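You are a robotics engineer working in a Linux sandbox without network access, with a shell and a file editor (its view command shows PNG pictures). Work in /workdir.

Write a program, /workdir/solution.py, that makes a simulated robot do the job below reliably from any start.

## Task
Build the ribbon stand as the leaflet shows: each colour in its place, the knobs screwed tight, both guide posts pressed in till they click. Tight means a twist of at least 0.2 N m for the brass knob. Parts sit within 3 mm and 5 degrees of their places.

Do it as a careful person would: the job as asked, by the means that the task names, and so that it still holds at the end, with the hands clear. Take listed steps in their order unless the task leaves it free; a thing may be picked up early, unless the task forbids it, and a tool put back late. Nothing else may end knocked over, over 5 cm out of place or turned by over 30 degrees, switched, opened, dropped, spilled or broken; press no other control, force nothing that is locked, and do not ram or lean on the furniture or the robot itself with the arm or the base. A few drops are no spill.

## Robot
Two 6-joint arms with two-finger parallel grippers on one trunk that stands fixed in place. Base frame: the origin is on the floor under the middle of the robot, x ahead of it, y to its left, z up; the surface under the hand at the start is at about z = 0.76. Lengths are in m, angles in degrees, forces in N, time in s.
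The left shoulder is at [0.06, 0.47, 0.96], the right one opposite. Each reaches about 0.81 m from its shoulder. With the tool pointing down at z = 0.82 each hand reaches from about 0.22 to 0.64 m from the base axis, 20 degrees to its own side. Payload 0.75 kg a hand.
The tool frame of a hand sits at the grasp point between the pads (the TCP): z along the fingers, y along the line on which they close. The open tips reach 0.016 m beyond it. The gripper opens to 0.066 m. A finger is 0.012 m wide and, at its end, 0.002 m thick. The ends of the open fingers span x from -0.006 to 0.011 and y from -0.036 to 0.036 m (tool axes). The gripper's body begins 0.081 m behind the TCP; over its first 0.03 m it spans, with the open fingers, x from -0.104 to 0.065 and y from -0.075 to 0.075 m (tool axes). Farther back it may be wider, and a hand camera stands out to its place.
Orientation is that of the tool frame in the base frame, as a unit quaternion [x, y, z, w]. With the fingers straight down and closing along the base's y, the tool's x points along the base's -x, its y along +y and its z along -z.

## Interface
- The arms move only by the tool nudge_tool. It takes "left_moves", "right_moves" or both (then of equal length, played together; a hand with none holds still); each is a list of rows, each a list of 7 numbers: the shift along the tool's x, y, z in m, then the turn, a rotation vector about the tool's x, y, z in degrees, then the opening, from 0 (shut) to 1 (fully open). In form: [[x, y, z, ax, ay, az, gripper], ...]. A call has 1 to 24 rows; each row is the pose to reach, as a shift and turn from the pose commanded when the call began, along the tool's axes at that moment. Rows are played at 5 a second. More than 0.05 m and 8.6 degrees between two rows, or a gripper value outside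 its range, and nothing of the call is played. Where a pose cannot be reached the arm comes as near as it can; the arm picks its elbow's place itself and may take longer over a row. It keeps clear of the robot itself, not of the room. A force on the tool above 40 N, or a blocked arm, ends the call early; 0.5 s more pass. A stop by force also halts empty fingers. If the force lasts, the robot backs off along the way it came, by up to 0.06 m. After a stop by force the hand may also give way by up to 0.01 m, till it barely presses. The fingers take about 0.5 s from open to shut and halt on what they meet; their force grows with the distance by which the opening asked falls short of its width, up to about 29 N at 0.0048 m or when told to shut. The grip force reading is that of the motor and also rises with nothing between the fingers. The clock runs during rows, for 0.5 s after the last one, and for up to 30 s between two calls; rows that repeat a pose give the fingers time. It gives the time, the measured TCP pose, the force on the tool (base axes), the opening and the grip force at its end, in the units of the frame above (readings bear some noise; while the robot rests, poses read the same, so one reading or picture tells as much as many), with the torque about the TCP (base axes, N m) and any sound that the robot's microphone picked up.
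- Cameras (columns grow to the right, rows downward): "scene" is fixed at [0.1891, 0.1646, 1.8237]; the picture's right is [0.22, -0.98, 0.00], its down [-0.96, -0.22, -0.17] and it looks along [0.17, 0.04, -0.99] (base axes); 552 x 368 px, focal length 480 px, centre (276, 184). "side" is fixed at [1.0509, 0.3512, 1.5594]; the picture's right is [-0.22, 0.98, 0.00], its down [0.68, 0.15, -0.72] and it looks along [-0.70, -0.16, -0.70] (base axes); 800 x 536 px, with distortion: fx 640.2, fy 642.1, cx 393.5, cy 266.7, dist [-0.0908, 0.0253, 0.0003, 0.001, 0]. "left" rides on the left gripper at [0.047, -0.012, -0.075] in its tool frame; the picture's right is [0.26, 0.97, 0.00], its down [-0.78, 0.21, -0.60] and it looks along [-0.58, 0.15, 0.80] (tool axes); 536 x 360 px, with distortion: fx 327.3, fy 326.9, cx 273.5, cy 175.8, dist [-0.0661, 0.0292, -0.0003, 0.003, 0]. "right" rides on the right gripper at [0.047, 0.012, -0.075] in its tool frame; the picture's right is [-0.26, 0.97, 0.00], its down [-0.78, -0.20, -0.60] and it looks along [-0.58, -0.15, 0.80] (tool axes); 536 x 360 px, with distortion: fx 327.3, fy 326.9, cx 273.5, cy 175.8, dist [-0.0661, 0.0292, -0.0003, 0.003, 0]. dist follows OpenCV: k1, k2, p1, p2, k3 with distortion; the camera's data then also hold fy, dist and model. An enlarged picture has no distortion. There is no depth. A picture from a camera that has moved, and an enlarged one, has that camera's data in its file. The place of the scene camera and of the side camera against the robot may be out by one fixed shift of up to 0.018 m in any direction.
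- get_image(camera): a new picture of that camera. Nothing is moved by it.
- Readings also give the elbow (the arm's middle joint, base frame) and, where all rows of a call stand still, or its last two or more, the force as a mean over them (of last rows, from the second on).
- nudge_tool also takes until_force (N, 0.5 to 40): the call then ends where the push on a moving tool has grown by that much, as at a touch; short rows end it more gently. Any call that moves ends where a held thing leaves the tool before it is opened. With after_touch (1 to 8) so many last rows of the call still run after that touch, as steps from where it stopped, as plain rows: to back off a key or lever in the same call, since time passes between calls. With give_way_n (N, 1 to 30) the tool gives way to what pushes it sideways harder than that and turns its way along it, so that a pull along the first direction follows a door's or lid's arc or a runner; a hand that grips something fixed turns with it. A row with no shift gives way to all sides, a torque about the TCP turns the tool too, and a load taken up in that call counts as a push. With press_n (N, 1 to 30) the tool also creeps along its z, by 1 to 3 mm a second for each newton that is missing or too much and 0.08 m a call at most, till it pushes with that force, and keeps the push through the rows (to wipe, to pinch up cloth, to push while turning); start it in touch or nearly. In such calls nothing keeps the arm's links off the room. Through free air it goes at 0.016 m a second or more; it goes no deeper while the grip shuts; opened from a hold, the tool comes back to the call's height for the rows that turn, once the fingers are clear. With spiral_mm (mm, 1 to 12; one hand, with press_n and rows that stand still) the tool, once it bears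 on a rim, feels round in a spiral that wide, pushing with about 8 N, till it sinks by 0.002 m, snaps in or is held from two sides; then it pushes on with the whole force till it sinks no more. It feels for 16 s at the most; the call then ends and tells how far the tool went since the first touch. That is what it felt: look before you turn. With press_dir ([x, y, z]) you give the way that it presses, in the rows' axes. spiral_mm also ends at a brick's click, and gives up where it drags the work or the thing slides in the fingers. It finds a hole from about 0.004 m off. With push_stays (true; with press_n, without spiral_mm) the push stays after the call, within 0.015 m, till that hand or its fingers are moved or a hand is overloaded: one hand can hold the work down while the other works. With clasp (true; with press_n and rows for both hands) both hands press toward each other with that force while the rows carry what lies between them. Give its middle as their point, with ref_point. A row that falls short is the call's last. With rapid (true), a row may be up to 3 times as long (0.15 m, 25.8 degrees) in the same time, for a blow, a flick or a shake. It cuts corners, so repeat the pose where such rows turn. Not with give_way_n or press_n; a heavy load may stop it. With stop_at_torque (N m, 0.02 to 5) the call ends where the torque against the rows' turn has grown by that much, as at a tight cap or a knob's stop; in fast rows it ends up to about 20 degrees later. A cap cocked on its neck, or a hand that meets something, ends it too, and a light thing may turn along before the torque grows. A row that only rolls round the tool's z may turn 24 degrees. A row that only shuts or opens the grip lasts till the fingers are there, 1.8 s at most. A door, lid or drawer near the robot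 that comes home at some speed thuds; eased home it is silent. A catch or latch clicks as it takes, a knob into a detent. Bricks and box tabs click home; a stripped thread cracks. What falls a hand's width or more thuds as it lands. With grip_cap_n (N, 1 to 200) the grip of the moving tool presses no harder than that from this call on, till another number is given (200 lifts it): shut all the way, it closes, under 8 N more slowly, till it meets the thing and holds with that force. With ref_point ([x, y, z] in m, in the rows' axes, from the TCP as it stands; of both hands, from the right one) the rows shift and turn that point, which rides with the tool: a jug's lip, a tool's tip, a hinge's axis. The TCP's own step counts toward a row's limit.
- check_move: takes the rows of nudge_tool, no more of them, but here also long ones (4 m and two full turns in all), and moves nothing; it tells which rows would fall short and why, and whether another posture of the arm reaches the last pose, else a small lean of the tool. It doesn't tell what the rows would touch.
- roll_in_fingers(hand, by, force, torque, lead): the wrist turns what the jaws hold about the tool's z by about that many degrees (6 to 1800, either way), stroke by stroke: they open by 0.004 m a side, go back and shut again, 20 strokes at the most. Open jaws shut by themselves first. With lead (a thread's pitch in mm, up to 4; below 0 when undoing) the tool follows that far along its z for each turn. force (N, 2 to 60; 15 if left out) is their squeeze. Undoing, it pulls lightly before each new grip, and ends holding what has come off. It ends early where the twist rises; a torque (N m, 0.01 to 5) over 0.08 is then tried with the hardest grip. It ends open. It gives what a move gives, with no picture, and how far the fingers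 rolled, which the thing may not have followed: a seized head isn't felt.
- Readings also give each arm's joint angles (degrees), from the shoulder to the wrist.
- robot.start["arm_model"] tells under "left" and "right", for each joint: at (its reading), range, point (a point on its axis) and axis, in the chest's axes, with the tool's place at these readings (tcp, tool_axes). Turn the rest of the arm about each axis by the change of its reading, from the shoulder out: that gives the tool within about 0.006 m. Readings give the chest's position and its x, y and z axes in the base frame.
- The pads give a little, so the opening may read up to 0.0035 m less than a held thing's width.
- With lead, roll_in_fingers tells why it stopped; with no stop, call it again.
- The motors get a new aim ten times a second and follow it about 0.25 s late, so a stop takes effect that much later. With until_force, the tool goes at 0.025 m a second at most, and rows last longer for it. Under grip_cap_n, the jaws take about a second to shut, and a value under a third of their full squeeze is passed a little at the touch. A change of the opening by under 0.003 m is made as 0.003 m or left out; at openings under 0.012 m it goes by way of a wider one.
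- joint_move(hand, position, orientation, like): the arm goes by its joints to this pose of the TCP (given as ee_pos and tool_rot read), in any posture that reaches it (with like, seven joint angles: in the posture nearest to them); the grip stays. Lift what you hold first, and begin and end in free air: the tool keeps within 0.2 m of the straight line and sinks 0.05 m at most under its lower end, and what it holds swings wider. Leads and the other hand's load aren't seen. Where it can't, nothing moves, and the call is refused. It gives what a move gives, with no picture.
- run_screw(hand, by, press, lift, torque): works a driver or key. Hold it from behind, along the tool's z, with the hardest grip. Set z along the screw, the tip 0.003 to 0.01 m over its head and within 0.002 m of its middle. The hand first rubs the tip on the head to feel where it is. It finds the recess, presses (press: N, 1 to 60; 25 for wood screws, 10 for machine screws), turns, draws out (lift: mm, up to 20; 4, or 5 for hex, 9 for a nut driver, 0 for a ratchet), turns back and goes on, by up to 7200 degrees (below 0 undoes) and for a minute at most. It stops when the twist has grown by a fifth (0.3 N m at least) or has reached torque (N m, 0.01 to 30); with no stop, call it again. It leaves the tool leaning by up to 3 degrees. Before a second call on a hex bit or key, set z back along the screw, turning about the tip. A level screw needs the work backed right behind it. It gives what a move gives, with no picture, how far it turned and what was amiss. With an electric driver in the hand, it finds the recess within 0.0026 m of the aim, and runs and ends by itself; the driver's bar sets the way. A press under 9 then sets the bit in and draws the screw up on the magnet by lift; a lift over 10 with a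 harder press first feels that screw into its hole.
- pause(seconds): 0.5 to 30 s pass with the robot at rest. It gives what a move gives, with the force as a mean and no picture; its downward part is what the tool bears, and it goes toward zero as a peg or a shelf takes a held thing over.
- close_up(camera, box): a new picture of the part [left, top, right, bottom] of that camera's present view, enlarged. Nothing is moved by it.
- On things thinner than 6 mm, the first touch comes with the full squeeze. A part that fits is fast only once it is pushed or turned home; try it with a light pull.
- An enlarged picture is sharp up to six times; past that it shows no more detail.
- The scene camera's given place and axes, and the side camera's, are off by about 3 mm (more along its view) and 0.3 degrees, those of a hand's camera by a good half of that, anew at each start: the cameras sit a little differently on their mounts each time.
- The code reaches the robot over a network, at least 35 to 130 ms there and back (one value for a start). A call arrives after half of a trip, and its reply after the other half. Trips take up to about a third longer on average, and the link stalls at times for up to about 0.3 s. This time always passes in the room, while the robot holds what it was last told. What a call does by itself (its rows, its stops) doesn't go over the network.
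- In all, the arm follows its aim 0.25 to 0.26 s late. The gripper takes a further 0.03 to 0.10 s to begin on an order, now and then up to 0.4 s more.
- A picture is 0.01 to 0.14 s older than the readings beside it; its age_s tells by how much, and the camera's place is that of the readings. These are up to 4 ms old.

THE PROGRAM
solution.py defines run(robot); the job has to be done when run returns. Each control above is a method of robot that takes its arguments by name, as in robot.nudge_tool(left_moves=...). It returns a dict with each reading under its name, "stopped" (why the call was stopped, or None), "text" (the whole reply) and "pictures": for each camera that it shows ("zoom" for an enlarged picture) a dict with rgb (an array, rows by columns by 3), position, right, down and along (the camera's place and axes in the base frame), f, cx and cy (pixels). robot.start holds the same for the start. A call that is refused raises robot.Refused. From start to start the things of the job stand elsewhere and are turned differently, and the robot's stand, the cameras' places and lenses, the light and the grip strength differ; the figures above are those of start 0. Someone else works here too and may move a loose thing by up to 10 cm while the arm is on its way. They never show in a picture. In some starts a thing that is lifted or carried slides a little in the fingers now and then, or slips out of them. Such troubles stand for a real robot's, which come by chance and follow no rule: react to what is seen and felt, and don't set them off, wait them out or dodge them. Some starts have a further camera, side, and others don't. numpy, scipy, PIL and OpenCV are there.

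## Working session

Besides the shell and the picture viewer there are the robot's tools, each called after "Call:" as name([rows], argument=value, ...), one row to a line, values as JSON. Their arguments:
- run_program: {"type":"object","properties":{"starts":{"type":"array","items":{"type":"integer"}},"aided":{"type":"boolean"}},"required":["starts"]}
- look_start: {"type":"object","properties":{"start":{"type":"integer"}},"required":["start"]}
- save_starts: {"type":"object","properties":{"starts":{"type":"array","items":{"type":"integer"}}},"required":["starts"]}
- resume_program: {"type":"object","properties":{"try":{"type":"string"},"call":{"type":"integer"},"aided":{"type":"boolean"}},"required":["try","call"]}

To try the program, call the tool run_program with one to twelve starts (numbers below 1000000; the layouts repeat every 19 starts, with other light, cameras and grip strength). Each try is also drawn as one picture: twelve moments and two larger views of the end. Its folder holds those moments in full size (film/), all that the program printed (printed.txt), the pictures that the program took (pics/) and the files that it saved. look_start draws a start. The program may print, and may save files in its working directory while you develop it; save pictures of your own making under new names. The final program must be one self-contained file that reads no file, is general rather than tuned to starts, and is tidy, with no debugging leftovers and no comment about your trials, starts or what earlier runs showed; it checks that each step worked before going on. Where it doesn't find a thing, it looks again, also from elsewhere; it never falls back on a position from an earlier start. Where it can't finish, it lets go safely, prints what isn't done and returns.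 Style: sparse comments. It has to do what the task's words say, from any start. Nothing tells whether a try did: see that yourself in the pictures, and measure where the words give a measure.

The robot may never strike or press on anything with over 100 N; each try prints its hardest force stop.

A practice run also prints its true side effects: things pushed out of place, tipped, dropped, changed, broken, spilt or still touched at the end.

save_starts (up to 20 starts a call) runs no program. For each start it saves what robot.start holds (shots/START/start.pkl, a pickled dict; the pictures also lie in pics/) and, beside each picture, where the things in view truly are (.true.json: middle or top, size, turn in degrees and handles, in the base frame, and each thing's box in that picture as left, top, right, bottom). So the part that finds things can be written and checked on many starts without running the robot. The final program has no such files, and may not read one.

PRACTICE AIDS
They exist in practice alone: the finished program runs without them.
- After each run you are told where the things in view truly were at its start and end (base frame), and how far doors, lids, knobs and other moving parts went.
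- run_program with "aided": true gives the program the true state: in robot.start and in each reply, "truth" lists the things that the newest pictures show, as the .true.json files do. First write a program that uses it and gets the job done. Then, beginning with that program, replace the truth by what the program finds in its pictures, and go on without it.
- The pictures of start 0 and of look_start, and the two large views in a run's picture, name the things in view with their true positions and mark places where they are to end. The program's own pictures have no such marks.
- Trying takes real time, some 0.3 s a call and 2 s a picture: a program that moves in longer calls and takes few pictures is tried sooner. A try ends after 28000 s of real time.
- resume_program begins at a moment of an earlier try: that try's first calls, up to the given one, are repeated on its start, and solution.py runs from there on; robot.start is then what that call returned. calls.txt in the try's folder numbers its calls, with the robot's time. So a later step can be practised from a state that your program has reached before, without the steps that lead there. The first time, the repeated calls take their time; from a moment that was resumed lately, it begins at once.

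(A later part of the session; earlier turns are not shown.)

```bash
cd /workdir; cat src/a_core.py
```

```text
"""Builds the ribbon stand: spacer rings, wide reels, narrow reels, top bar, knobs, guide posts."""
import functools
import itertools

import cv2
import numpy as np
from scipy.spatial import ConvexHull, cKDTree

TABLE = 0.76
WORK_AREA = (0.2, 0.74, -0.38, 0.94)
UP = np.array([0.0, 0.0, 1.0])
FINGER = ((17, (-2, 11), 4), (-35, (-26, 22), 22), (-50, (-28, 30), 30))


class Trouble(Exception):
    """A step that did not work."""


# ---------------------------------------------------------------- geometry

def unit(v):
    v = np.asarray(v, float)
    return v / np.maximum(np.linalg.norm(v, axis=-1, keepdims=True), 1e-12)


def rot(vector):
    return cv2.Rodrigues(np.asarray(vector, float))[0]


def rotvec(R):
    axis = np.array([R[2, 1] - R[1, 2], R[0, 2] - R[2, 0], R[1, 0] - R[0, 1]]) / 2
    sin, cos = np.linalg.norm(axis), (np.trace(R) - 1) / 2
    if cos < -0.99:
        return cv2.Rodrigues(np.ascontiguousarray(R))[0].ravel()
    return axis * (np.arctan2(sin, cos) / max(sin, 1e-12))


def turn(axis, degrees):
    return rot(unit(axis) * np.radians(degrees))


def angle(a, b):
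    return float(np.degrees(np.arccos(np.clip(unit(a) @ unit(b), -1, 1))))


def swing(a, b):
    """The shortest rotation that takes direction a to b."""
    axis = np.cross(a, b)
    if np.linalg.norm(axis) < 1e-9:
        axis = np.cross(a, [0.3, 0.5, 0.8])
    return turn(axis, angle(a, b))


def heading(degrees):
    return np.array([np.cos(np.radians(degrees)), np.sin(np.radians(degrees)), 0.0])


def bearing(v):
    return float(np.degrees(np.arctan2(v[1], v[0])))


def wrap(degrees, period=360):
    return (degrees + period / 2) % period - period / 2


def pose(R=None, p=(0, 0, 0)):
    T = np.eye(4)
    T[:3, :3] = np.eye(3) if R is None else R
    T[:3, 3] = p
    return T


def inverse(T):
    return pose(T[:3, :3].T, -T[:3, :3].T @ T[:3, 3])


def apply(T, points):
    return np.asarray(points, float) @ T[:3, :3].T + T[:3, 3]


def shifted(T, shift):
    return pose(T[:3, :3], T[:3, 3] + shift)


def raised(T, height):
    return shifted(T, UP * height)


def blend(A, B, s):
    R = rot(s * rotvec(B[:3, :3] @ A[:3, :3].T)) @ A[:3, :3]
    return pose(R, A[:3, 3] + s * (B[:3, 3] - A[:3, 3]))


def gap(A, B):
    return np.linalg.norm(A[:3, 3] - B[:3, 3]), np.degrees(np.linalg.norm(rotvec(B[:3, :3] @ A[:3, :3].T)))


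def squared(R):
    u, _, vt = np.linalg.svd(np.asarray(R, float))
    return u @ vt


def hand_rotation(yaw, lean=0.0, towards=None):
    """Fingers down, the camera looking along yaw, then the fingertips swung towards a bearing."""
    towards = yaw if towards is None else towards
    return turn(heading(towards - 90), lean) @ turn(UP, yaw) @ np.diag([-1.0, 1.0, -1.0])


# ---------------------------------------------------------------- pictures

class Picture:
    """A picture with its camera; T is the camera's pose, with axes right, down and along."""

    def __init__(self, data):
        self.rgb = np.ascontiguousarray(data["rgb"])
        self.given = pose(squared(np.array([data["right"], data["down"], data["along"]]).T), data["position"])
        self.T = self.given
        self.f = float(data["f"])
        self.centre = np.array([data["cx"], data["cy"]], float) - 0.5
        self.arm = self.joints = self.opening = None
        self.other_hands = []

    def gain_against(self, other):
        """The factors that give this picture the exposure and colour cast of another one."""
        pixels = np.stack(np.meshgrid(*(np.linspace(3, n - 4, 60) for n in self.size)), -1)
        there = other.project(self.on_level(pixels, TABLE))
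        both = other.shows(there) & (self.sample(pixels, self.hidden) == 0) & (other.sample(there, other.hidden) == 0)
        return np.median(((other.sample(there) + 1.0) / (self.sample(pixels) + 1.0))[both], 0) if both.any() else 1

    def smooth(self):
        return cv2.GaussianBlur(self.rgb.astype(np.float32), (0, 0), 0.7)

    def fingers(self, margin):
        """The corners of each finger in view."""
        hands = [(self.arm.forward(self.joints + self.arm.offset), self.opening)] if self.arm else []
        return [apply(tool, np.array([(x, side * (500 * opening + y), z) for z, xs, outer in FINGER
                                      for x in xs for y in (-margin, outer)]) / 1000)
                for tool, opening in hands + self.other_hands for side in (-1, 1)]

    def hidden(self):
        """The pixels that show the fingers, or nothing."""
        mask = cv2.dilate(np.uint8(~self.rgb.any(-1)), np.ones((5, 5)))
        for corners in self.fingers(1.5):
            cv2.fillConvexPoly(mask, cv2.convexHull(self.project(corners).astype(np.int32)), 1)
        return mask * np.uint8(255)

    def finger_faces(self):
        return [ConvexHull(corners).equations for corners in self.fingers(0)]

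    def screened(self, points):
        """Whether a finger lies between the eye and each point."""
        result = np.zeros(len(points), bool)
        for faces in self.finger_faces:
            start, end = (ends @ faces[:, :3].T + faces[:, 3] for ends in (points, self.eye))
            share = start / (start - end + 1e-12)
            result |= np.where(start > end, share, 0).max(1) < np.where(start > end, 1, share).min(1)
        return result

    @property
    def eye(self):
        return self.T[:3, 3]

    @property
    def size(self):
        return np.array(self.rgb.shape[1::-1])

    def project(self, points):
        local = (np.asarray(points, float) - self.eye) @ self.T[:3, :3]
        return self.f * local[..., :2] / np.maximum(local[..., 2:], 1e-4) + self.centre

    def local_rays(self, pixels):
        xy = (np.asarray(pixels, float) - self.centre) / self.f
        return np.concatenate([xy, np.ones_like(xy[..., :1])], -1)

    def on_level(self, pixels, z):
        rays = self.local_rays(pixels) @ self.T[:3, :3].T
        return self.eye + rays * (z - self.eye[2]) / np.minimum(rays[..., 2:], -0.05)

    def shows(self, pixels, margin=0):
        return ((pixels >= margin) & (pixels <= self.size - 1 - margin)).all(-1)

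    def sample(self, pixels, image=None):
        pixels = np.asarray(pixels, np.float32)
        return cv2.remap(self.rgb if image is None else image, pixels[..., 0], pixels[..., 1], cv2.INTER_LINEAR)


class Plan:
    """A picture redrawn as seen from straight above, true to scale at one height."""

    def __init__(self, picture, z, area, step):
        self.z, self.step = z, step
        self.origin = np.array([area[0], area[2]])
        x, y = np.meshgrid(np.arange(area[0], area[1], step), np.arange(area[2], area[3], step))
        self.points = np.stack([x, y, np.full_like(x, z)], -1)
        self.pixels = picture.project(self.points)
        self.rgb = picture.sample(self.pixels)
        self.valid = picture.shows(self.pixels) & self.rgb.any(-1)

    def place(self, pixels):
        xy = self.origin + self.step * np.asarray(pixels, float)
        return np.concatenate([xy, np.full_like(xy[..., :1], self.z)], -1)


# ---------------------------------------------------------------- arms

class Arm:
    """One arm. Poses and joint angles are the true ones, that is the readings plus the calibration."""
    JOINTS = [0, 1, 3, 4, 5, 6]
    FULL = 0.066

    def __init__(self, robot, name):
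        self.robot, self.name = robot, name
        model = robot.start["arm_model"][name]
        chest = np.array(robot.start["chest position"])
        self.points = np.array(model["point"])[self.JOINTS] + chest
        self.axes = unit(np.array(model["axis"])[self.JOINTS])
        self.at = np.array(model["at"])[self.JOINTS]
        self.limits = np.array(model["range"])[self.JOINTS]
        self.tool = pose(squared(np.array(model["tool_axes"]).T), np.array(model["tcp"]) + chest)
        self.shoulder = self.points[1]
        self.side = 1 if name == "left" else -1
        self.hand = np.sign(self.axes[5] @ self.tool[:3, 2])
        self.camera = pose(turn(UP, 90 - 15 * self.side) @ turn([1, 0, 0], -36.6), [0.0472, -0.0125 * self.side, -0.0754])
        self.offset, self.shift, self.mount = np.zeros(6), np.zeros(3), np.eye(4)
        # How far each joint rests from its command after a move down and after a move up its scale.
        self.lag = np.array([[0.22, 2.2, 0.75, 0.3, 0.25, 0.3], [-0.22, 0.3, 0.05, -0.3, -0.25, -0.3]])
        self.command, self.way, self.twist = None, np.zeros(6), 2
        self.opening = self.FULL
        self.sounds = ""
        self.read(robot.start)

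    def chain(self, q):
        T, origins, axes = np.eye(4), [], []
        for point, axis, change in zip(self.points, self.axes, np.radians(q - self.at)):
            origins.append(T[:3, :3] @ point + T[:3, 3])
            axes.append(T[:3, :3] @ axis)
            R = rot(axis * change)
            T = T @ pose(R, point - R @ point)
        T = T @ self.tool
        return T, np.vstack([np.cross(axes, T[:3, 3] - origins).T, np.array(axes).T])

    def forward(self, q):
        return shifted(self.chain(q)[0], self.shift)

    def converge(self, T, q):
        for _ in range(40):
            now, jacobian = self.chain(q)
            error = np.r_[T[:3, 3] - now[:3, 3], rotvec(T[:3, :3] @ now[:3, :3].T)]
            if np.abs(error).max() < 1e-6:
                return q
            step = np.linalg.solve(jacobian.T @ jacobian + 1e-7 * np.eye(6), jacobian.T @ error)
            q = q + np.degrees(step) * min(1, 0.4 / np.abs(step).max())
        return None

    def stretch(self, T):
        """The wrist's distance from the shoulder, as a share of the most that it can be."""
        wrist = apply(T @ inverse(self.tool), self.points[4])
        length = np.linalg.norm(np.diff(self.points[[1, 2, 4]], axis=0), axis=1).sum()
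        return np.linalg.norm(wrist - self.shoulder) / length

    def solve(self, T, seed=None):
        """Joint angles for a pose, or None where it is out of reach."""
        if self.stretch(T) > 0.994:
            return None
        fresh = seed is None
        if fresh:
            way = bearing(T[:3, 3] - 0.2 * T[:3, 2] - self.shoulder)
            sense = np.sign(self.axes[0, 2])
            upright = swing(T[:3, 2], -UP) @ T[:3, :3]
            seed = np.array([sense * way, 10, 90, 0, 80 - 45 * T[:3, 2] @ heading(way),
                             sense * wrap(way - bearing(-upright[:, 0]))])
        q = self.converge(shifted(T, -self.shift), seed)
        if q is None:
            return None
        if fresh:
            q[5] = wrap(q[5])
        read = q - self.offset
        inside = (read > self.limits[:, 0] + 4).all() and (read < self.limits[:, 1] - 4).all()
        return q if inside and q[2] > 20 else None

    def read(self, reply):
        x, y, z, w = unit(reply[self.name + "_tool_rot"])
        R = rot(unit([x, y, z]) * 2 * np.arctan2(np.linalg.norm([x, y, z]), w))
        rough = np.array(reply[self.name + "_joint angles"])[self.JOINTS]
        self.given = pose(R, reply[self.name + "_ee_pos"])
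        jacobian = self.chain(rough)[1]
        now = self.chain(rough)[0]
        error = np.r_[self.given[:3, 3] - now[:3, 3], rotvec(R @ now[:3, :3].T)]
        weight = np.r_[[1e4] * 3, [1e3] * 3]
        rows = np.vstack([jacobian * weight[:, None], 500 * np.eye(6)])
        self.reading = rough + np.degrees(np.linalg.lstsq(rows, np.r_[error * weight, np.zeros(6)], rcond=None)[0])
        self.width = reply[self.name + "_width"]
        self.force = np.array(reply[self.name + "_contact_force"])
        self.reply = reply
        heard(self, reply)  #dev
        return reply

    @property
    def q(self):
        return self.reading + self.offset

    @property
    def T(self):
        return self.forward(self.q)

    def wait(self, seconds=0.5):
        return self.read(self.robot.pause(seconds=seconds))

    def synchronise(self):
        """Sets the command anew where the arm stands, after a call that has changed it by itself."""
        command = self.reading - self.lag.mean(0)
        T = self.chain(command)[0]
        vector = rotvec(T[:3, :3])
        half = np.linalg.norm(vector) / 2
        self.read(self.robot.joint_move(
            hand=self.name, position=T[:3, 3].tolist(), like=np.insert(command, 2, 0).tolist(),
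            orientation=np.r_[unit(vector) * np.sin(half), np.cos(half)].tolist()))
        self.command = command

    def play(self, commands, **options):
        """Sends joint commands as rows, split where a step would be too long."""
        dense, last = [], self.command
        for command in commands:
            for count in itertools.count(int(np.abs(command - last).max() / 10) + 1):
                steps = np.linspace(last, command, count + 1)
                poses = [self.chain(q)[0] for q in steps]
                if (np.array([gap(A, B) for A, B in zip(poses, poses[1:])]) < [0.045, 8]).all():
                    break
            dense += list(steps[1:])
            last = command
        for first in range(0, len(dense), 24):
            part = dense[first:first + 24]
            back = inverse(self.chain(self.command)[0])
            rows = [[*D[:3, 3], *np.degrees(rotvec(D[:3, :3])), self.opening / self.FULL]
                    for D in (back @ self.chain(command)[0] for command in part)]
            reply = self.read(self.robot.nudge_tool(**{self.name + "_moves": np.round(rows, 7).tolist()}, **options))
            self.command = part[-1]
            if reply["stopped"]:
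                self.command = None
                break
        return reply

    def follow(self, path, learn=True):
        """Goes through true joint angles, taking up each joint's friction ahead of its way."""
        if self.command is None:
            self.synchronise()
        here, commands = self.q, []
        ahead = self.command - self.reading
        travel = np.zeros(6)
        for q in path:
            step = q - here
            moving = np.abs(step) > 0.025
            travel = np.where(moving, np.where(step * travel > 0, travel, 0) + step, travel)
            ahead = np.where(moving, -np.where(step > 0, self.lag[1], self.lag[0]), ahead)
            commands.append(q - self.offset + ahead)
            here = np.where(moving, q, here)
        self.way = np.where(travel != 0, np.sign(travel), self.way)
        reply = self.play(commands + commands[-1:])
        if learn and not reply["stopped"]:
            seen = self.reading - self.command
            for j in np.nonzero(np.abs(travel) > 0.6)[0]:
                side = int(travel[j] > 0)
                self.lag[side, j] += 0.6 * np.clip(seen[j] - self.lag[side, j], -1, 1)
        return reply

    def trim(self, step):
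        """Turns joints by small angles; one that turns back first crosses its slack."""
        if self.command is None:
            self.synchronise()
        moving = np.abs(step) > 0.03
        back = moving & (step * self.way <= 0)
        slack = -np.where(step > 0, self.lag[1], self.lag[0]) - (self.command - self.reading)
        command = self.command + step * moving + 0.75 * slack * back
        command[:3] = np.where(moving, command, self.relax(slice(3)))[:3]
        self.way = np.where(moving, np.sign(step), self.way)
        self.play([command] * 2)

    def settle(self, T, point, tolerance=0.0005):
        """Brings a point of the tool in line with where a pose has it, by the wrist alone, as that steps finest."""
        for attempt in range(8):
            now, jacobian = self.T, self.chain(self.q)[1]
            error = (apply(T, point) - apply(now, point))[:2]
            twist = np.degrees(rotvec(T[:3, :3] @ now[:3, :3].T) @ now[:3, 2])
            log("    settle", 1000 * (apply(T, point) - apply(now, point)), round(twist, 2))  #dev
            if np.linalg.norm(error) < tolerance and abs(twist) < self.twist:
                break
            if np.linalg.norm(error) > 0.004:
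                self.go(T, learn=False)
                continue
            slopes = (jacobian[:3] + np.cross(jacobian[3:].T, now[:3, :3] @ point).T)[:2]
            rows = np.vstack([slopes, 0.1 * now[:3, 2] @ jacobian[3:], 0.003 * np.eye(6)])[:, 3:]
            wanted = np.r_[error * (np.abs(error) > tolerance / 3), 0.1 * np.radians(twist), np.zeros(6)]
            step = np.degrees(np.linalg.lstsq(rows, wanted, rcond=None)[0])
            step[2] *= abs(step[2]) > 0.7 * self.twist
            self.trim(np.r_[0, 0, 0, step])

    def carry(self, point, place, learn=True):
        """Takes a point of the tool to a place without turning the tool."""
        self.go(shifted(self.T, place - apply(self.T, point)), 0.01, learn)
        return apply(self.T, point) - place

    def line(self, T, step=0.02, start=None, seed=None):
        """Joint angles along the straight way to a pose, or None."""
        start, q = (self.T, self.q) if start is None else (start, seed)
        distance, degrees = gap(start, T)
        count = int(max(distance / step, degrees / 6)) + 1
        path = []
        for k in range(count):
            q = self.solve(blend(start, T, (k + 1) / count), q)
            if q is None:
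                return None
            path.append(q)
        return path

    def go(self, T, step=0.02, learn=True):
        path = self.line(T, step)
        if path is None:
            raise Trouble("a pose is out of reach")
        return self.follow(path, learn)

    def grip(self, opening, **options):
        if self.command is None:
            self.synchronise()
        self.opening = float(np.clip(opening, 0, self.FULL))
        return self.play([self.command] * 3, **options)

    def relax(self, joints=slice(None)):
        """Puts the command in the middle of the joints' slack, so that they do not creep on."""
        command = self.command.copy()
        command[joints], self.way[joints] = (self.reading - self.lag.mean(0))[joints], 0
        return command

    def roll(self, degrees, step=23.5, **options):
        """Turns the last joint alone, about the tool's z."""
        turns = np.linspace(0, degrees, int(abs(degrees) / step) + 2)[1:]
        rows = [[0, 0, 0, 0, 0, float(a), self.opening / self.FULL] for a in turns]
        reply = self.read(self.robot.nudge_tool(**{self.name + "_moves": rows}, **options))
        self.command = self.reading.copy() if reply["stopped"] else self.command + [0, 0, 0, 0, 0, degrees * self.hand]
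        return reply

    def nudge(self, shifts, **options):
        """Plain rows, for the calls in which the robot sets its own command."""
        rows = [[*shift, 0, 0, 0, self.opening / self.FULL] for shift in np.array(shifts, float).tolist()]
        self.command = None
        return self.read(self.robot.nudge_tool(**{self.name + "_moves": rows}, **options))

    def camera_pose(self, picture):
        return self.forward(picture.joints + self.offset) @ self.camera @ self.mount

    def look(self):
        self.wait()
        width, height = self.robot.start["pictures"][self.name]["rgb"].shape[1::-1]
        picture = Picture(self.robot.close_up(camera=self.name, box=[0, 0, width, height])["pictures"]["zoom"])
        picture.arm, picture.joints, picture.opening = self, self.reading, self.width
        picture.T = self.camera_pose(picture)
        return picture
```

```bash
cd /workdir; cat src/f_job.py
```

```text
# ---------------------------------------------------------------- the job

# Poses (x, y, z, yaw, lean, way of the lean) from which each hand's camera sees the table for the calibration.
VIEWS = {
    "right": [(0.30, -0.25, 0.96, 40, 0, 0), (0.44, -0.22, 0.94, 120, 0, 0), (0.38, -0.10, 0.93, 80, 0, 0),
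              (0.47, -0.06, 0.94, 170, 18, 45), (0.32, -0.02, 0.95, 0, 0, 0), (0.42, 0.04, 0.94, -80, 18, 55),
              (0.45, -0.08, 0.95, -110, 0, 0), (0.36, -0.16, 0.97, 60, 20, 0), (0.30, -0.05, 0.94, -30, 15, 120)],
    "left": [(0.36, 0.70, 0.95, -90, 0, 0), (0.44, 0.62, 0.94, -130, 15, 20), (0.30, 0.55, 0.97, 10, 0, 0),
             (0.40, 0.42, 0.94, 95, 0, 0), (0.46, 0.40, 0.95, -80, 20, -90), (0.34, 0.30, 0.99, 20, 0, 0),
             (0.47, 0.30, 0.94, 130, 0, 0), (0.40, 0.20, 0.94, -100, 0, 0), (0.30, 0.16, 0.95, -20, 10, -50),
             (0.42, 0.06, 0.94, 70, 0, 0), (0.44, -0.02, 0.95, -140, 22, -50), (0.33, 0.02, 0.93, -50, 0, 0),
             (0.36, 0.50, 0.95, 60, 20, 120)]}
STUD_TOP, SHOULDER = 0.0973, 0.0806


def seats(names, spots, height):
    return [Thing(name, KINDS[name][0], pose(None, np.array([x, y, height]) / 1000)) for name, (x, y) in zip(names, spots)]


# The leaflet's steps, as places in the base's frame.
STEPS = (seats(["spacer ring"] * 3, SPINDLES, 22)
         + seats(["red reel", "yellow reel", "green reel"], SPINDLES, 33)
         + seats(["white reel", "purple reel", "blue reel"], SPINDLES, 62)
         + seats(["top bar"], SPINDLES[1:], 80.6)
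         + seats(["knob"] * 3, SPINDLES, 90.6)
         + seats(["guide post"] * 2, HOLES, 11))


class Job:
    def __init__(self, robot):
        self.robot = robot
        self.left, self.right = Arm(robot, "left"), Arm(robot, "right")
        self.overhead = Overhead(robot)
        self.world = World(TABLE)
        self.held = {self.left: None, self.right: None}
        self.parked = set()
        self.base_seen_from = None

    # ------------------------------------------------------------ moving

    def lifted(self, arm, q):
        """The posture with the shoulder raised till the hand and its load pass over the stand."""
        points = hand_points(0.04)[::7]
        if self.held[arm]:
            points = np.vstack([points, apply(self.held[arm].T, self.held[arm].shape.points)])
        for _ in range(60):
            if apply(arm.forward(q), points)[:, 2].min() > self.world.table + 0.135:
                break
            q = q + [0, -0.75, 0, 0, 0.75, 0]
        return q

    def travel(self, arm, T, alone=True):
        goal = arm.solve(T)
        if goal is None:
            raise Trouble("a pose is out of reach")
        if alone:
            self.park(self.left if arm is self.right else self.right)
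        self.parked.discard(arm)
        over = [self.lifted(arm, q) for q in np.linspace(arm.q, goal, int(np.abs(goal - arm.q).max() / 8) + 2)]
        path = [*np.linspace(arm.q, over[0], 4)[1:], *over, *np.linspace(over[-1], goal, 4)[1:]]
        reply = arm.follow([q for q, before in zip(path, [arm.q] + path) if np.abs(q - before).max() > 0.01] or [goal])
        if reply["stopped"]:
            raise Trouble("the %s arm was stopped: %s" % (arm.name, reply["stopped"]))

    def park(self, arm):
        if arm not in self.parked:
            self.travel(arm, pose(hand_rotation(arm.side * 90), [0.05, arm.side * 0.78, 1.12]), alone=False)
            self.parked.add(arm)

    # ------------------------------------------------------------ seeing

    def prepare(self):
        self.park(self.right)
        self.park(self.left)
        pictures = [self.overhead.survey()]
        for arm in (self.right, self.left):
            for *place, yaw, lean, towards in VIEWS[arm.name]:
                T = pose(hand_rotation(yaw, lean, towards), place)
                if arm.solve(T) is not None:
                    self.travel(arm, T)
                    pictures.append(arm.look())
        self.world.table = calibrate([self.left, self.right], self.overhead, pictures)
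        self.reference = pictures[0]

    def survey(self):
        self.park(self.right)
        self.park(self.left)
        world, picture = self.world, self.overhead.survey()
        finder = Finder(picture, self.reference, world.table)
        world.fixed[1:] = [finder.leaflet()]
        finder.explain(world.fixed[1])
        world.boards, world.loose = [], []
        for name in KINDS:
            count = max(sum(seat.name == name for seat in STEPS), 1) - sum(part.name == name for part in world.placed)
            found = finder.find(name, world.boards + world.built * (name != "base") + world.loose, count)[:count] if count else []
            log("  found", name, [(round(merit, 2), np.round(1000 * thing.middle).tolist()) for merit, thing in found])  #dev
            for _, thing in found:
                if "board" in name:
                    world.boards.append(thing)
                elif name == "base":
                    world.base, self.base_seen_from = thing, None
                    for part in world.built:
                        finder.explain(part)
                else:
                    world.loose.append(thing)
                    finder.explain(thing)

    def in_hand(self, arm):
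        return [self.held[arm].at(arm.T @ self.held[arm].T)] if self.held[arm] else []

    def refit(self, thing, picture, spread, least):
        others = self.world.things(thing) + self.in_hand(self.left) + self.in_hand(self.right)
        T, support = fit(thing, [picture], others, spread)
        note("fit " + thing.name, picture, thing, T, support, others)  #dev
        if support >= least:
            thing.T = T
        return None if np.isnan(support) else bool(support >= least)

    def see_base(self, picture, rough=False):
        spread = [4, 4, 3, 0.7, 0.7, 1.5] if rough else [1.2, 1.2, 0.8, 0.3, 0.3, 0.5]
        if self.refit(self.world.base, picture, spread, 0.4) is False:
            raise Trouble("the base is not where it was")

    def see_held(self, arm, picture, spread=(2, 1, 2, 2, 6, 2)):
        """Measures how a thing sits in the fingers."""
        held, = self.in_hand(arm)
        if not WIDTHS[held.shape] - 0.009 < arm.width < WIDTHS[held.shape] + 0.004:
            raise Trouble("the %s is not in the fingers" % held.name)
        spread = [*spread[:5], 10 if held.shape is KNOB else spread[5]]
        T, support = fit(held, [picture], [], spread, arm.T[:3, :3])
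        note("held " + held.name, picture, held, T, support, [], arm)  #dev
        if not support > 0.4:
            raise Trouble("the %s is not seen in the fingers" % held.name)
        self.held[arm].T = inverse(arm.T) @ T

    # ------------------------------------------------------------ picking up and setting down

    def view_pose(self, arm, tool):
        for rise in (0.06, 0.045, 0.03, 0.015, 0):
            T = raised(backed(tool, 0.07 - rise), rise) @ pose(None, [0.02, 0, 0])
            if arm.stretch(T) < 0.99:
                break
        return T

    def pick(self, arm, thing, hold, tool):
        def aim():
            T = levelled(thing)
            spins = np.arange(0, 360, 180 if thing.shape is BAR else 1)
            return min((hold.tool(T, spin) for spin in spins), key=lambda option: gap(option, tool)[1])

        arm.opening = Arm.FULL
        self.travel(arm, self.view_pose(arm, tool))
        picture = arm.look()
        if not self.refit(thing, picture, [4, 4, 2.5, 5, 5, 12 if thing.shape is KNOB else 3], 0.4):
            raise Trouble("the %s is not where it was seen" % thing.name)
        for other in self.world.loose:
            if other is not thing and np.linalg.norm(other.middle - thing.middle) < 0.07 + other.shape.radius:
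                self.refit(other, picture, [3, 3, 2, 3, 3, 3], 0.6)
        arm.go(backed(aim(), 0.028))
        if not self.refit(thing, arm.look(), [1.5, 1.5, 1.5, 2, 2, 5 if thing.shape is KNOB else 2], 0.4):
            raise Trouble("the %s is not where it was seen" % thing.name)
        tool, tips = aim(), np.array([0, 0, 0.012])
        arm.opening = opening_for(thing.shape)
        arm.go(backed(tool, 0.02))
        arm.settle(backed(tool, (apply(tool, tips) - apply(arm.T, tips))[2] / tool[2, 2]), tips, 0.001)
        for _ in range(3):
            miss = arm.carry(tips, apply(tool, tips), learn=False)
            log("    down", 1000 * miss)  #dev
            if miss[2] < 0.0012:
                break
            arm.trim(np.array([0, np.degrees(miss[2] / np.linalg.norm(tool[:2, 3] - arm.shoulder[:2])), 0, 0, 0, 0]))
            miss = apply(arm.T, tips) - apply(tool, tips)
            log("    trimmed", 1000 * miss)  #dev
            break
        if miss[2] > 0.004:
            raise Trouble("the fingers do not get down round the %s" % thing.name)
        arm.settle(tool, tips, 0.0008)
        arm.grip(0)
        log("  gripped", arm.width, arm.reply[arm.name + "_grip_force"])  #dev
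        self.world.loose.remove(thing)
        self.held[arm] = thing.at(inverse(arm.T) @ thing.T)
        self.held[arm].T[1, 3] -= self.held[arm].middle[1]
        arm.go(raised(arm.T, 0.02), 0.007)
        self.see_held(arm, arm.look())

    def tool_over(self, arm, T, like):
        """The tool's pose that puts the held thing at T, turned about its axis much as in another pose."""
        back = inverse(self.held[arm].T)
        spins = np.arange(0, 360, 180 if self.held[arm].shape is BAR else 1)
        return min((T @ pose(turn(UP, spin)) @ back for spin in spins), key=lambda option: gap(option, like)[1])

    def release(self, arm, rise):
        thing, = self.in_hand(arm)
        arm.grip(opening_for(thing.shape))
        self.held[arm] = None
        arm.go(raised(arm.T, rise), 0.01)
        return thing

    def set_down(self, arm, T, tool):
        self.travel(arm, raised(self.tool_over(arm, T, tool), 0.02))
        self.see_held(arm, arm.look(), (1, 0.3, 1, 1, 3, 1))
        arm.go(raised(self.tool_over(arm, T, tool), -0.002), 0.007, learn=False)
        thing = self.release(arm, 0.02)
        self.world.loose.append(thing)
        self.refit(thing, arm.look(), [2, 2, 2, 3, 3, 5], 0.5)
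        return thing

    # ------------------------------------------------------------ planning

    def seat_options(self, seat, hold):
        world = self.world
        part = seat.at(world.base.T @ seat.T)
        rise = STUD_TOP + 0.007 - seat.T[2, 3] if seat.shape is not POST else 0.025
        options = world.options(self.left, part, hold, [rise])
        along = world.base.T[:3, 0]
        return sorted(((cost + 2 * (tool[:3, 1] @ along) ** 2
                        + (0.3 * gap(tool, self.base_seen_from)[1] / 90 if self.base_seen_from is not None else 0), spin, tool)
                       for cost, spin, tool in options), key=lambda option: option[0])

    def direct(self, thing, seat, limit=12):
        """The best way for the left hand to take a thing straight to its seat: cost, hold, both poses."""
        best = (limit, None, None, None)
        for hold in sorted(holds(thing.shape), key=lambda hold: hold.cost):
            if hold.cost < best[0] and (hold.pitch == 0 or thing.shape not in (KNOB, POST)):
                take = self.world.options(self.left, thing, hold)
                if take and hold.cost + take[0][0] < best[0]:
                    for cost, _, tool in self.seat_options(seat, hold)[:1]:
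                        best = min(best, (hold.cost + take[0][0] + cost, hold, take[0][2], tool), key=lambda b: b[0])
        return best

    def relay(self, thing, taker, wanted):
        """Moves a thing to where a hand takes it well with one of the holds wanted."""
        world, best = self.world, (np.inf,)
        giver = self.left if taker is self.right else self.right
        takes = [(hold.cost + cost, arm, hold, tool) for arm in (giver, taker) for hold in holds(thing.shape)
                 for cost, _, tool in world.options(arm, thing, hold)[:1]]
        spots = sorted(world.free_spots(thing), key=lambda spot: max(
            np.linalg.norm((spot[0] - taker.shoulder)[:2]), 0.53) + 0.5 * max(
            np.linalg.norm((spot[0] - giver.shoulder)[:2]), 0.55) - spot[1])
        turns = [turn(UP, yaw) @ LYING for yaw in range(0, 360, 45)] if thing.shape is POST else [UPRIGHT]
        for cost, arm, hold, tool in sorted(takes, key=lambda take: take[0])[:4]:
            for (rank, (spot, _)), R in itertools.product(enumerate(spots[:8]), turns):
                if cost + 0.1 * rank < best[0] - 0.3:
                    there = thing.at(resting(thing.shape, R, spot))
                    for extra, _, put in world.options(arm, there, hold, but=[thing])[:1]:
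                        again = min([next_hold.cost + option[0] for next_hold in wanted
                                     for option in world.options(taker, there, next_hold, but=[thing])], default=np.inf)
                        if cost + 0.1 * rank + extra + again < best[0]:
                            best = (cost + 0.1 * rank + extra + again, arm, hold, tool, there.T, put)
        if len(best) == 1:
            raise Trouble("no way to bring the %s nearer" % thing.name)
        _, arm, hold, tool, T, put = best
        log("  relay", arm.name, hold.pitch, round(best[0], 1), T[:3, 3] * 1000)  #dev
        self.pick(arm, thing, hold, tool)
        return self.set_down(arm, T, put)

    def meeting(self, hold):
        """Where the hands meet with a post that the right one has in this hold: the post's pose and both tools'."""
        best, cap = (np.inf,), holds(POST)[0]
        points = hand_points(0.03)
        body = points[points[:, 2] < -0.04]
        for towards, spin in itertools.product((75, 100, 125), range(0, 360, 15)):
            T = pose(turn(heading(towards + 90), 38), [0.34, 0, 0.9])
            right = hold.tool(T, spin)
            q = self.right.solve(right) if angle(right[:3, 2], -UP) < 72 else None
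            if q is None or q[4] < 15:
                continue
            tree = cKDTree(apply(right, points))
            for left in (cap.tool(T, spin) for spin in range(0, 360, 30)):
                p = self.left.solve(left)
                if p is not None:
                    room = tree.query(apply(left, np.vstack([body, body + [0.025, 0, -0.04]])))[0].min()
                    cost = (0.03 / room) ** 4 + sum((joints[5] / 165) ** 8 + (joints[3] / 60) ** 2 for joints in (p, q))
                    best = min(best, (cost, T, right, left), key=lambda option: option[0])
        return best

    def hand_over(self, post):
        """Takes a post by its shaft with the right hand and passes it, cap first, to the left one."""
        world, left, right = self.world, self.left, self.right
        wanted = [hold for hold in holds(POST) if abs(hold.pitch) >= 75]

        def takes():
            return sorted(((hold.cost + cost, hold, tool) for hold in wanted
                           for cost, _, tool in world.options(right, post, hold)[:1] if hold.cost + cost < 8),
                          key=lambda take: take[0])

        if not takes():
            post = self.relay(post, right, wanted[:1] + wanted[4:5])
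        if not takes():
            raise Trouble("no way to take the guide post")
        _, hold, tool = takes()[0]
        cost, T, offer, take = self.meeting(hold)
        log("  handover", hold.pitch, round(takes()[0][0], 1), round(cost, 1))  #dev
        self.pick(right, post, hold, tool)
        self.travel(right, self.tool_over(right, T, offer))
        self.see_held(right, right.look())
        left.opening = 0.04
        self.travel(left, take @ pose(None, [0.025, 0, -0.04]), alone=False)
        cap, tips = holds(POST)[0], np.array([0, 0, 0.012])
        for distance, spread in ((0.021, [3, 3, 3, 1.5, 1.5, 1.5]), (0.012, [1.5, 1.5, 1.5, 1, 1, 1])):
            picture = left.look()
            right.read(left.reply)
            picture.other_hands = [(right.T, right.width)]
            if distance > 0.02:
                post, = self.in_hand(right)
            T, support = fit(post, [picture], [], spread)
            note("offered post", picture, post, T, support, [])  #dev
            if not support > 0.4:
                raise Trouble("the guide post is not seen in the right hand")
            post.T = T
            take = min((cap.tool(T, spin) for spin in range(360)), key=lambda option: gap(option, take)[1])
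            left.opening = 0.032
            left.go(backed(take, distance), 0.01)
        left.go(take, 0.007)
        log("    at cap", 1000 * apply(inverse(take), left.T[:3, 3]))  #dev
        left.settle(take, tips, 0.001)
        left.grip(0)
        log("  gripped", left.width, 1000 * apply(inverse(take), left.T[:3, 3]))  #dev
        if left.width < 0.01:
            raise Trouble("the left hand missed the guide post")
        self.held[left] = post.at(inverse(left.T) @ post.T)
        right.grip(0.034)
        self.held[right] = None
        right.go(backed(right.T, 0.07))
        self.park(right)
        self.see_held(left, left.look(), (2, 1, 2, 2, 5, 1))

    # ------------------------------------------------------------ building

    def inspect_base(self, tool):
        """Measures the base with the empty hand, from much the posture that the next part goes on in."""
        seen = self.base_seen_from
        if seen is None or gap(seen, tool)[1] > 12 or gap(seen, tool)[0] > 0.13:
            self.left.opening = Arm.FULL
            self.travel(self.left, tool)
            picture = self.left.look()
            self.see_base(picture, rough=True)
            self.base_seen_from = self.left.T

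    def fetch(self, seat):
        """Gets the part for a seat into the left hand; returns the tool's pose for seating it."""
        things = [thing for thing in self.world.loose if thing.name == seat.name]
        if not things:
            raise Trouble("no %s was found" % seat.name)
        thing = min(things, key=lambda thing: np.linalg.norm(thing.middle - self.left.shoulder))
        cost, hold, take, put = self.direct(thing, seat, 6 if thing.middle[1] < 0.15 else 15)
        if hold is None and seat.shape is POST:
            put = self.seat_options(seat, holds(POST)[0])[0][2]
            self.inspect_base(self.view_pose(self.left, raised(put, -0.04)))
            self.hand_over(thing)
            return put
        if hold is None:
            thing = self.relay(thing, self.left, holds(thing.shape)[:1])
            cost, hold, take, put = self.direct(thing, seat)
        if hold is None:
            raise Trouble("no way to take the %s" % seat.name)
        log("  plan", hold.pitch, round(cost, 1))  #dev
        self.inspect_base(self.view_pose(self.left, raised(put, max(SHOULDER - 0.03 - seat.T[2, 3], -0.02))))
        self.pick(self.left, thing, hold, take)
        return put

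    def thread(self, seat, put):
        """Lowers the held ring, reel or bar over its spindle onto its seat."""
        arm, world, level = self.left, self.world, seat.T[2, 3]

        def at(height):
            return self.tool_over(arm, world.base.T @ raised(seat.T, height - level), put)

        self.travel(arm, at(STUD_TOP + 0.01))
        picture = arm.look()
        self.see_held(arm, picture, (1.5, 0.3, 1.5, 1, 4, 1))
        self.see_base(picture)
        mouth = STUD_TOP if seat.shape is BAR else SHOULDER
        foot = self.held[arm].T[:3, 3]
        arm.twist = 0.2 if seat.shape is BAR else 2
        arm.go(at(mouth + 0.004), 0.007)
        arm.settle(at(mouth + 0.004), foot)
        arm.twist = 2
        for height in (mouth - 0.008, (mouth - 0.008 + level) / 2, level - 0.001):
            miss = arm.carry(foot, apply(at(height), foot), learn=False)
            log("    lowered", 1000 * miss)  #dev
            if miss[2] > 0.005:
                raise Trouble("the %s does not go down" % seat.name)
        self.release(arm, max(STUD_TOP + 0.01 - level, 0.035))
        self.confirm(seat)

    def confirm(self, seat):
        arm, world = self.left, self.world
        world.placed.append(seat)
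        picture = arm.look()
        self.see_base(picture, seat.shape is KNOB)
        self.base_seen_from = arm.T
        part = seat.at(world.base.T @ seat.T)
        world.placed.pop()
        seen = self.refit(part, picture, [1, 1, 2, 2, 2, 10], 0.45)
        local = inverse(world.base.T) @ part.T
        log("  seated", seen, 1000 * (local[:3, 3] - seat.T[:3, 3]), round(angle(local[:3, 2], UP), 1))  #dev
        world.placed.append(seat)

    def screw(self, seat, put):
        arm, world, level = self.left, self.world, seat.T[2, 3]

        def at(height):
            return self.tool_over(arm, world.base.T @ raised(seat.T, height - level), put)

        self.travel(arm, at(STUD_TOP + 0.012))
        picture = arm.look()
        self.see_held(arm, picture, (1.5, 0.3, 1.5, 1, 4, 1))
        self.see_base(picture)
        foot = self.held[arm].T[:3, 3]
        arm.go(at(STUD_TOP + 0.005), 0.007)
        arm.settle(at(STUD_TOP + 0.005), foot)
        miss = arm.carry(foot, apply(at(STUD_TOP - 0.005), foot), learn=False)
        log("    on stud", 1000 * miss)  #dev
        def state(what):
            r = arm.reply
            log("    ", what, "j6 %.1f lag %.2f tq %.2f w %.1f" % (arm.reading[5], (arm.reading - arm.command)[5], np.array(r["left_ft_torque"]) @ arm.T[:3, 2], 1000 * arm.width),
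                np.round(1000 * (apply(inverse(world.base.T), apply(arm.T, foot)) - seat.T[:3, 3]), 1))
        part, = self.in_hand(arm)
        def see(what):
            picture = arm.look()
            state(what)
            best = max((fit(part.at(part.T @ pose(turn(UP, a))), [picture], [], [1.5, 1.5, 1.5, 0.5, 0.5, 8]) for a in (0, 15, 30)), key=lambda r: r[1])
            note("knob", picture, part, *best, [], arm)
            part.T = best[0]
            L = inverse(world.base.T) @ best[0]
            log("      local", 1000 * (L[:3, 3] - seat.T[:3, 3]), "spin %.1f in hand %.1f" % (bearing(L[:3, 0]) % 45, bearing((inverse(arm.T) @ best[0])[:3, 0]) % 45))
        total, tight = 0, False
        for stroke in range(9):
            while not tight and arm.reading[5] * arm.hand < 160:
                before = arm.reading[5]
                tight = arm.roll(min(165 - arm.reading[5] * arm.hand, 140), 6, stop_at_torque=0.12)["stopped"]
                total += abs(arm.reading[5] - before)
            state("turned %d" % total)
            if tight:
                see("seated")
                for k in range(12):
                    arm.roll(2.5)
                    state("tighten")
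                    if k % 4 == 3: see("rest")
            arm.play([arm.relax()])
            arm.grip(0.04)
            if tight:
                see("open")
                break
            arm.roll(-165 - arm.reading[5] * arm.hand)
            see("back")
            goal = shifted(arm.T, part.T[:3, 3] - apply(arm.T, [0, 0, 0.0195]))
            if gap(goal, arm.T)[0] > 0.002:
                arm.go(goal, learn=False)
            arm.settle(goal, foot, 0.0007)
            arm.grip(0)
        self.held[arm] = None
        arm.go(raised(arm.T, 0.03))
        arm.synchronise()
        self.travel(arm, raised(put, 0.035))
        self.confirm(seat)

    def press(self, seat, put):
        arm, world, level = self.left, self.world, seat.T[2, 3]

        def at(height):
            return self.tool_over(arm, world.base.T @ raised(seat.T, height - level), put)

        self.travel(arm, at(0.04))
        picture = arm.look()
        self.see_held(arm, picture, (1.5, 0.3, 1.5, 1, 4, 1))
        self.see_base(picture)
        foot = self.held[arm].T[:3, 3]
        arm.go(at(0.027), 0.007)
        arm.settle(at(0.027), foot)
        miss = arm.carry(foot, apply(at(0.012), foot), learn=False)
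        log("    in hole", 1000 * miss)  #dev
        for force in (8, 15, 22, 30):
            reply = arm.nudge([[0, 0, 0]] * 12, press_n=force)
            log(force, reply["text"][:700])  #dev
            log("    at", 1000 * (apply(inverse(world.base.T), apply(arm.T, foot)) - seat.T[:3, 3]))  #dev
            if "click" in reply["text"]:
                break
        self.see_held(arm, arm.look(), (1.5, 0.3, 3, 1, 4, 1))
        self.held[arm], arm.opening = None, 0.03
        arm.nudge([[0, 0, 0]] * 4 + [[0, 0, -0.02], [0, 0, -0.04]])
        arm.synchronise()
        self.confirm(seat)

    def step(self, seat):
        log("STEP", seat.name, self.left.reply["time_s"])  #dev
        put = self.fetch(seat)
        {KNOB: self.screw, POST: self.press}.get(seat.shape, self.thread)(seat, put)
```

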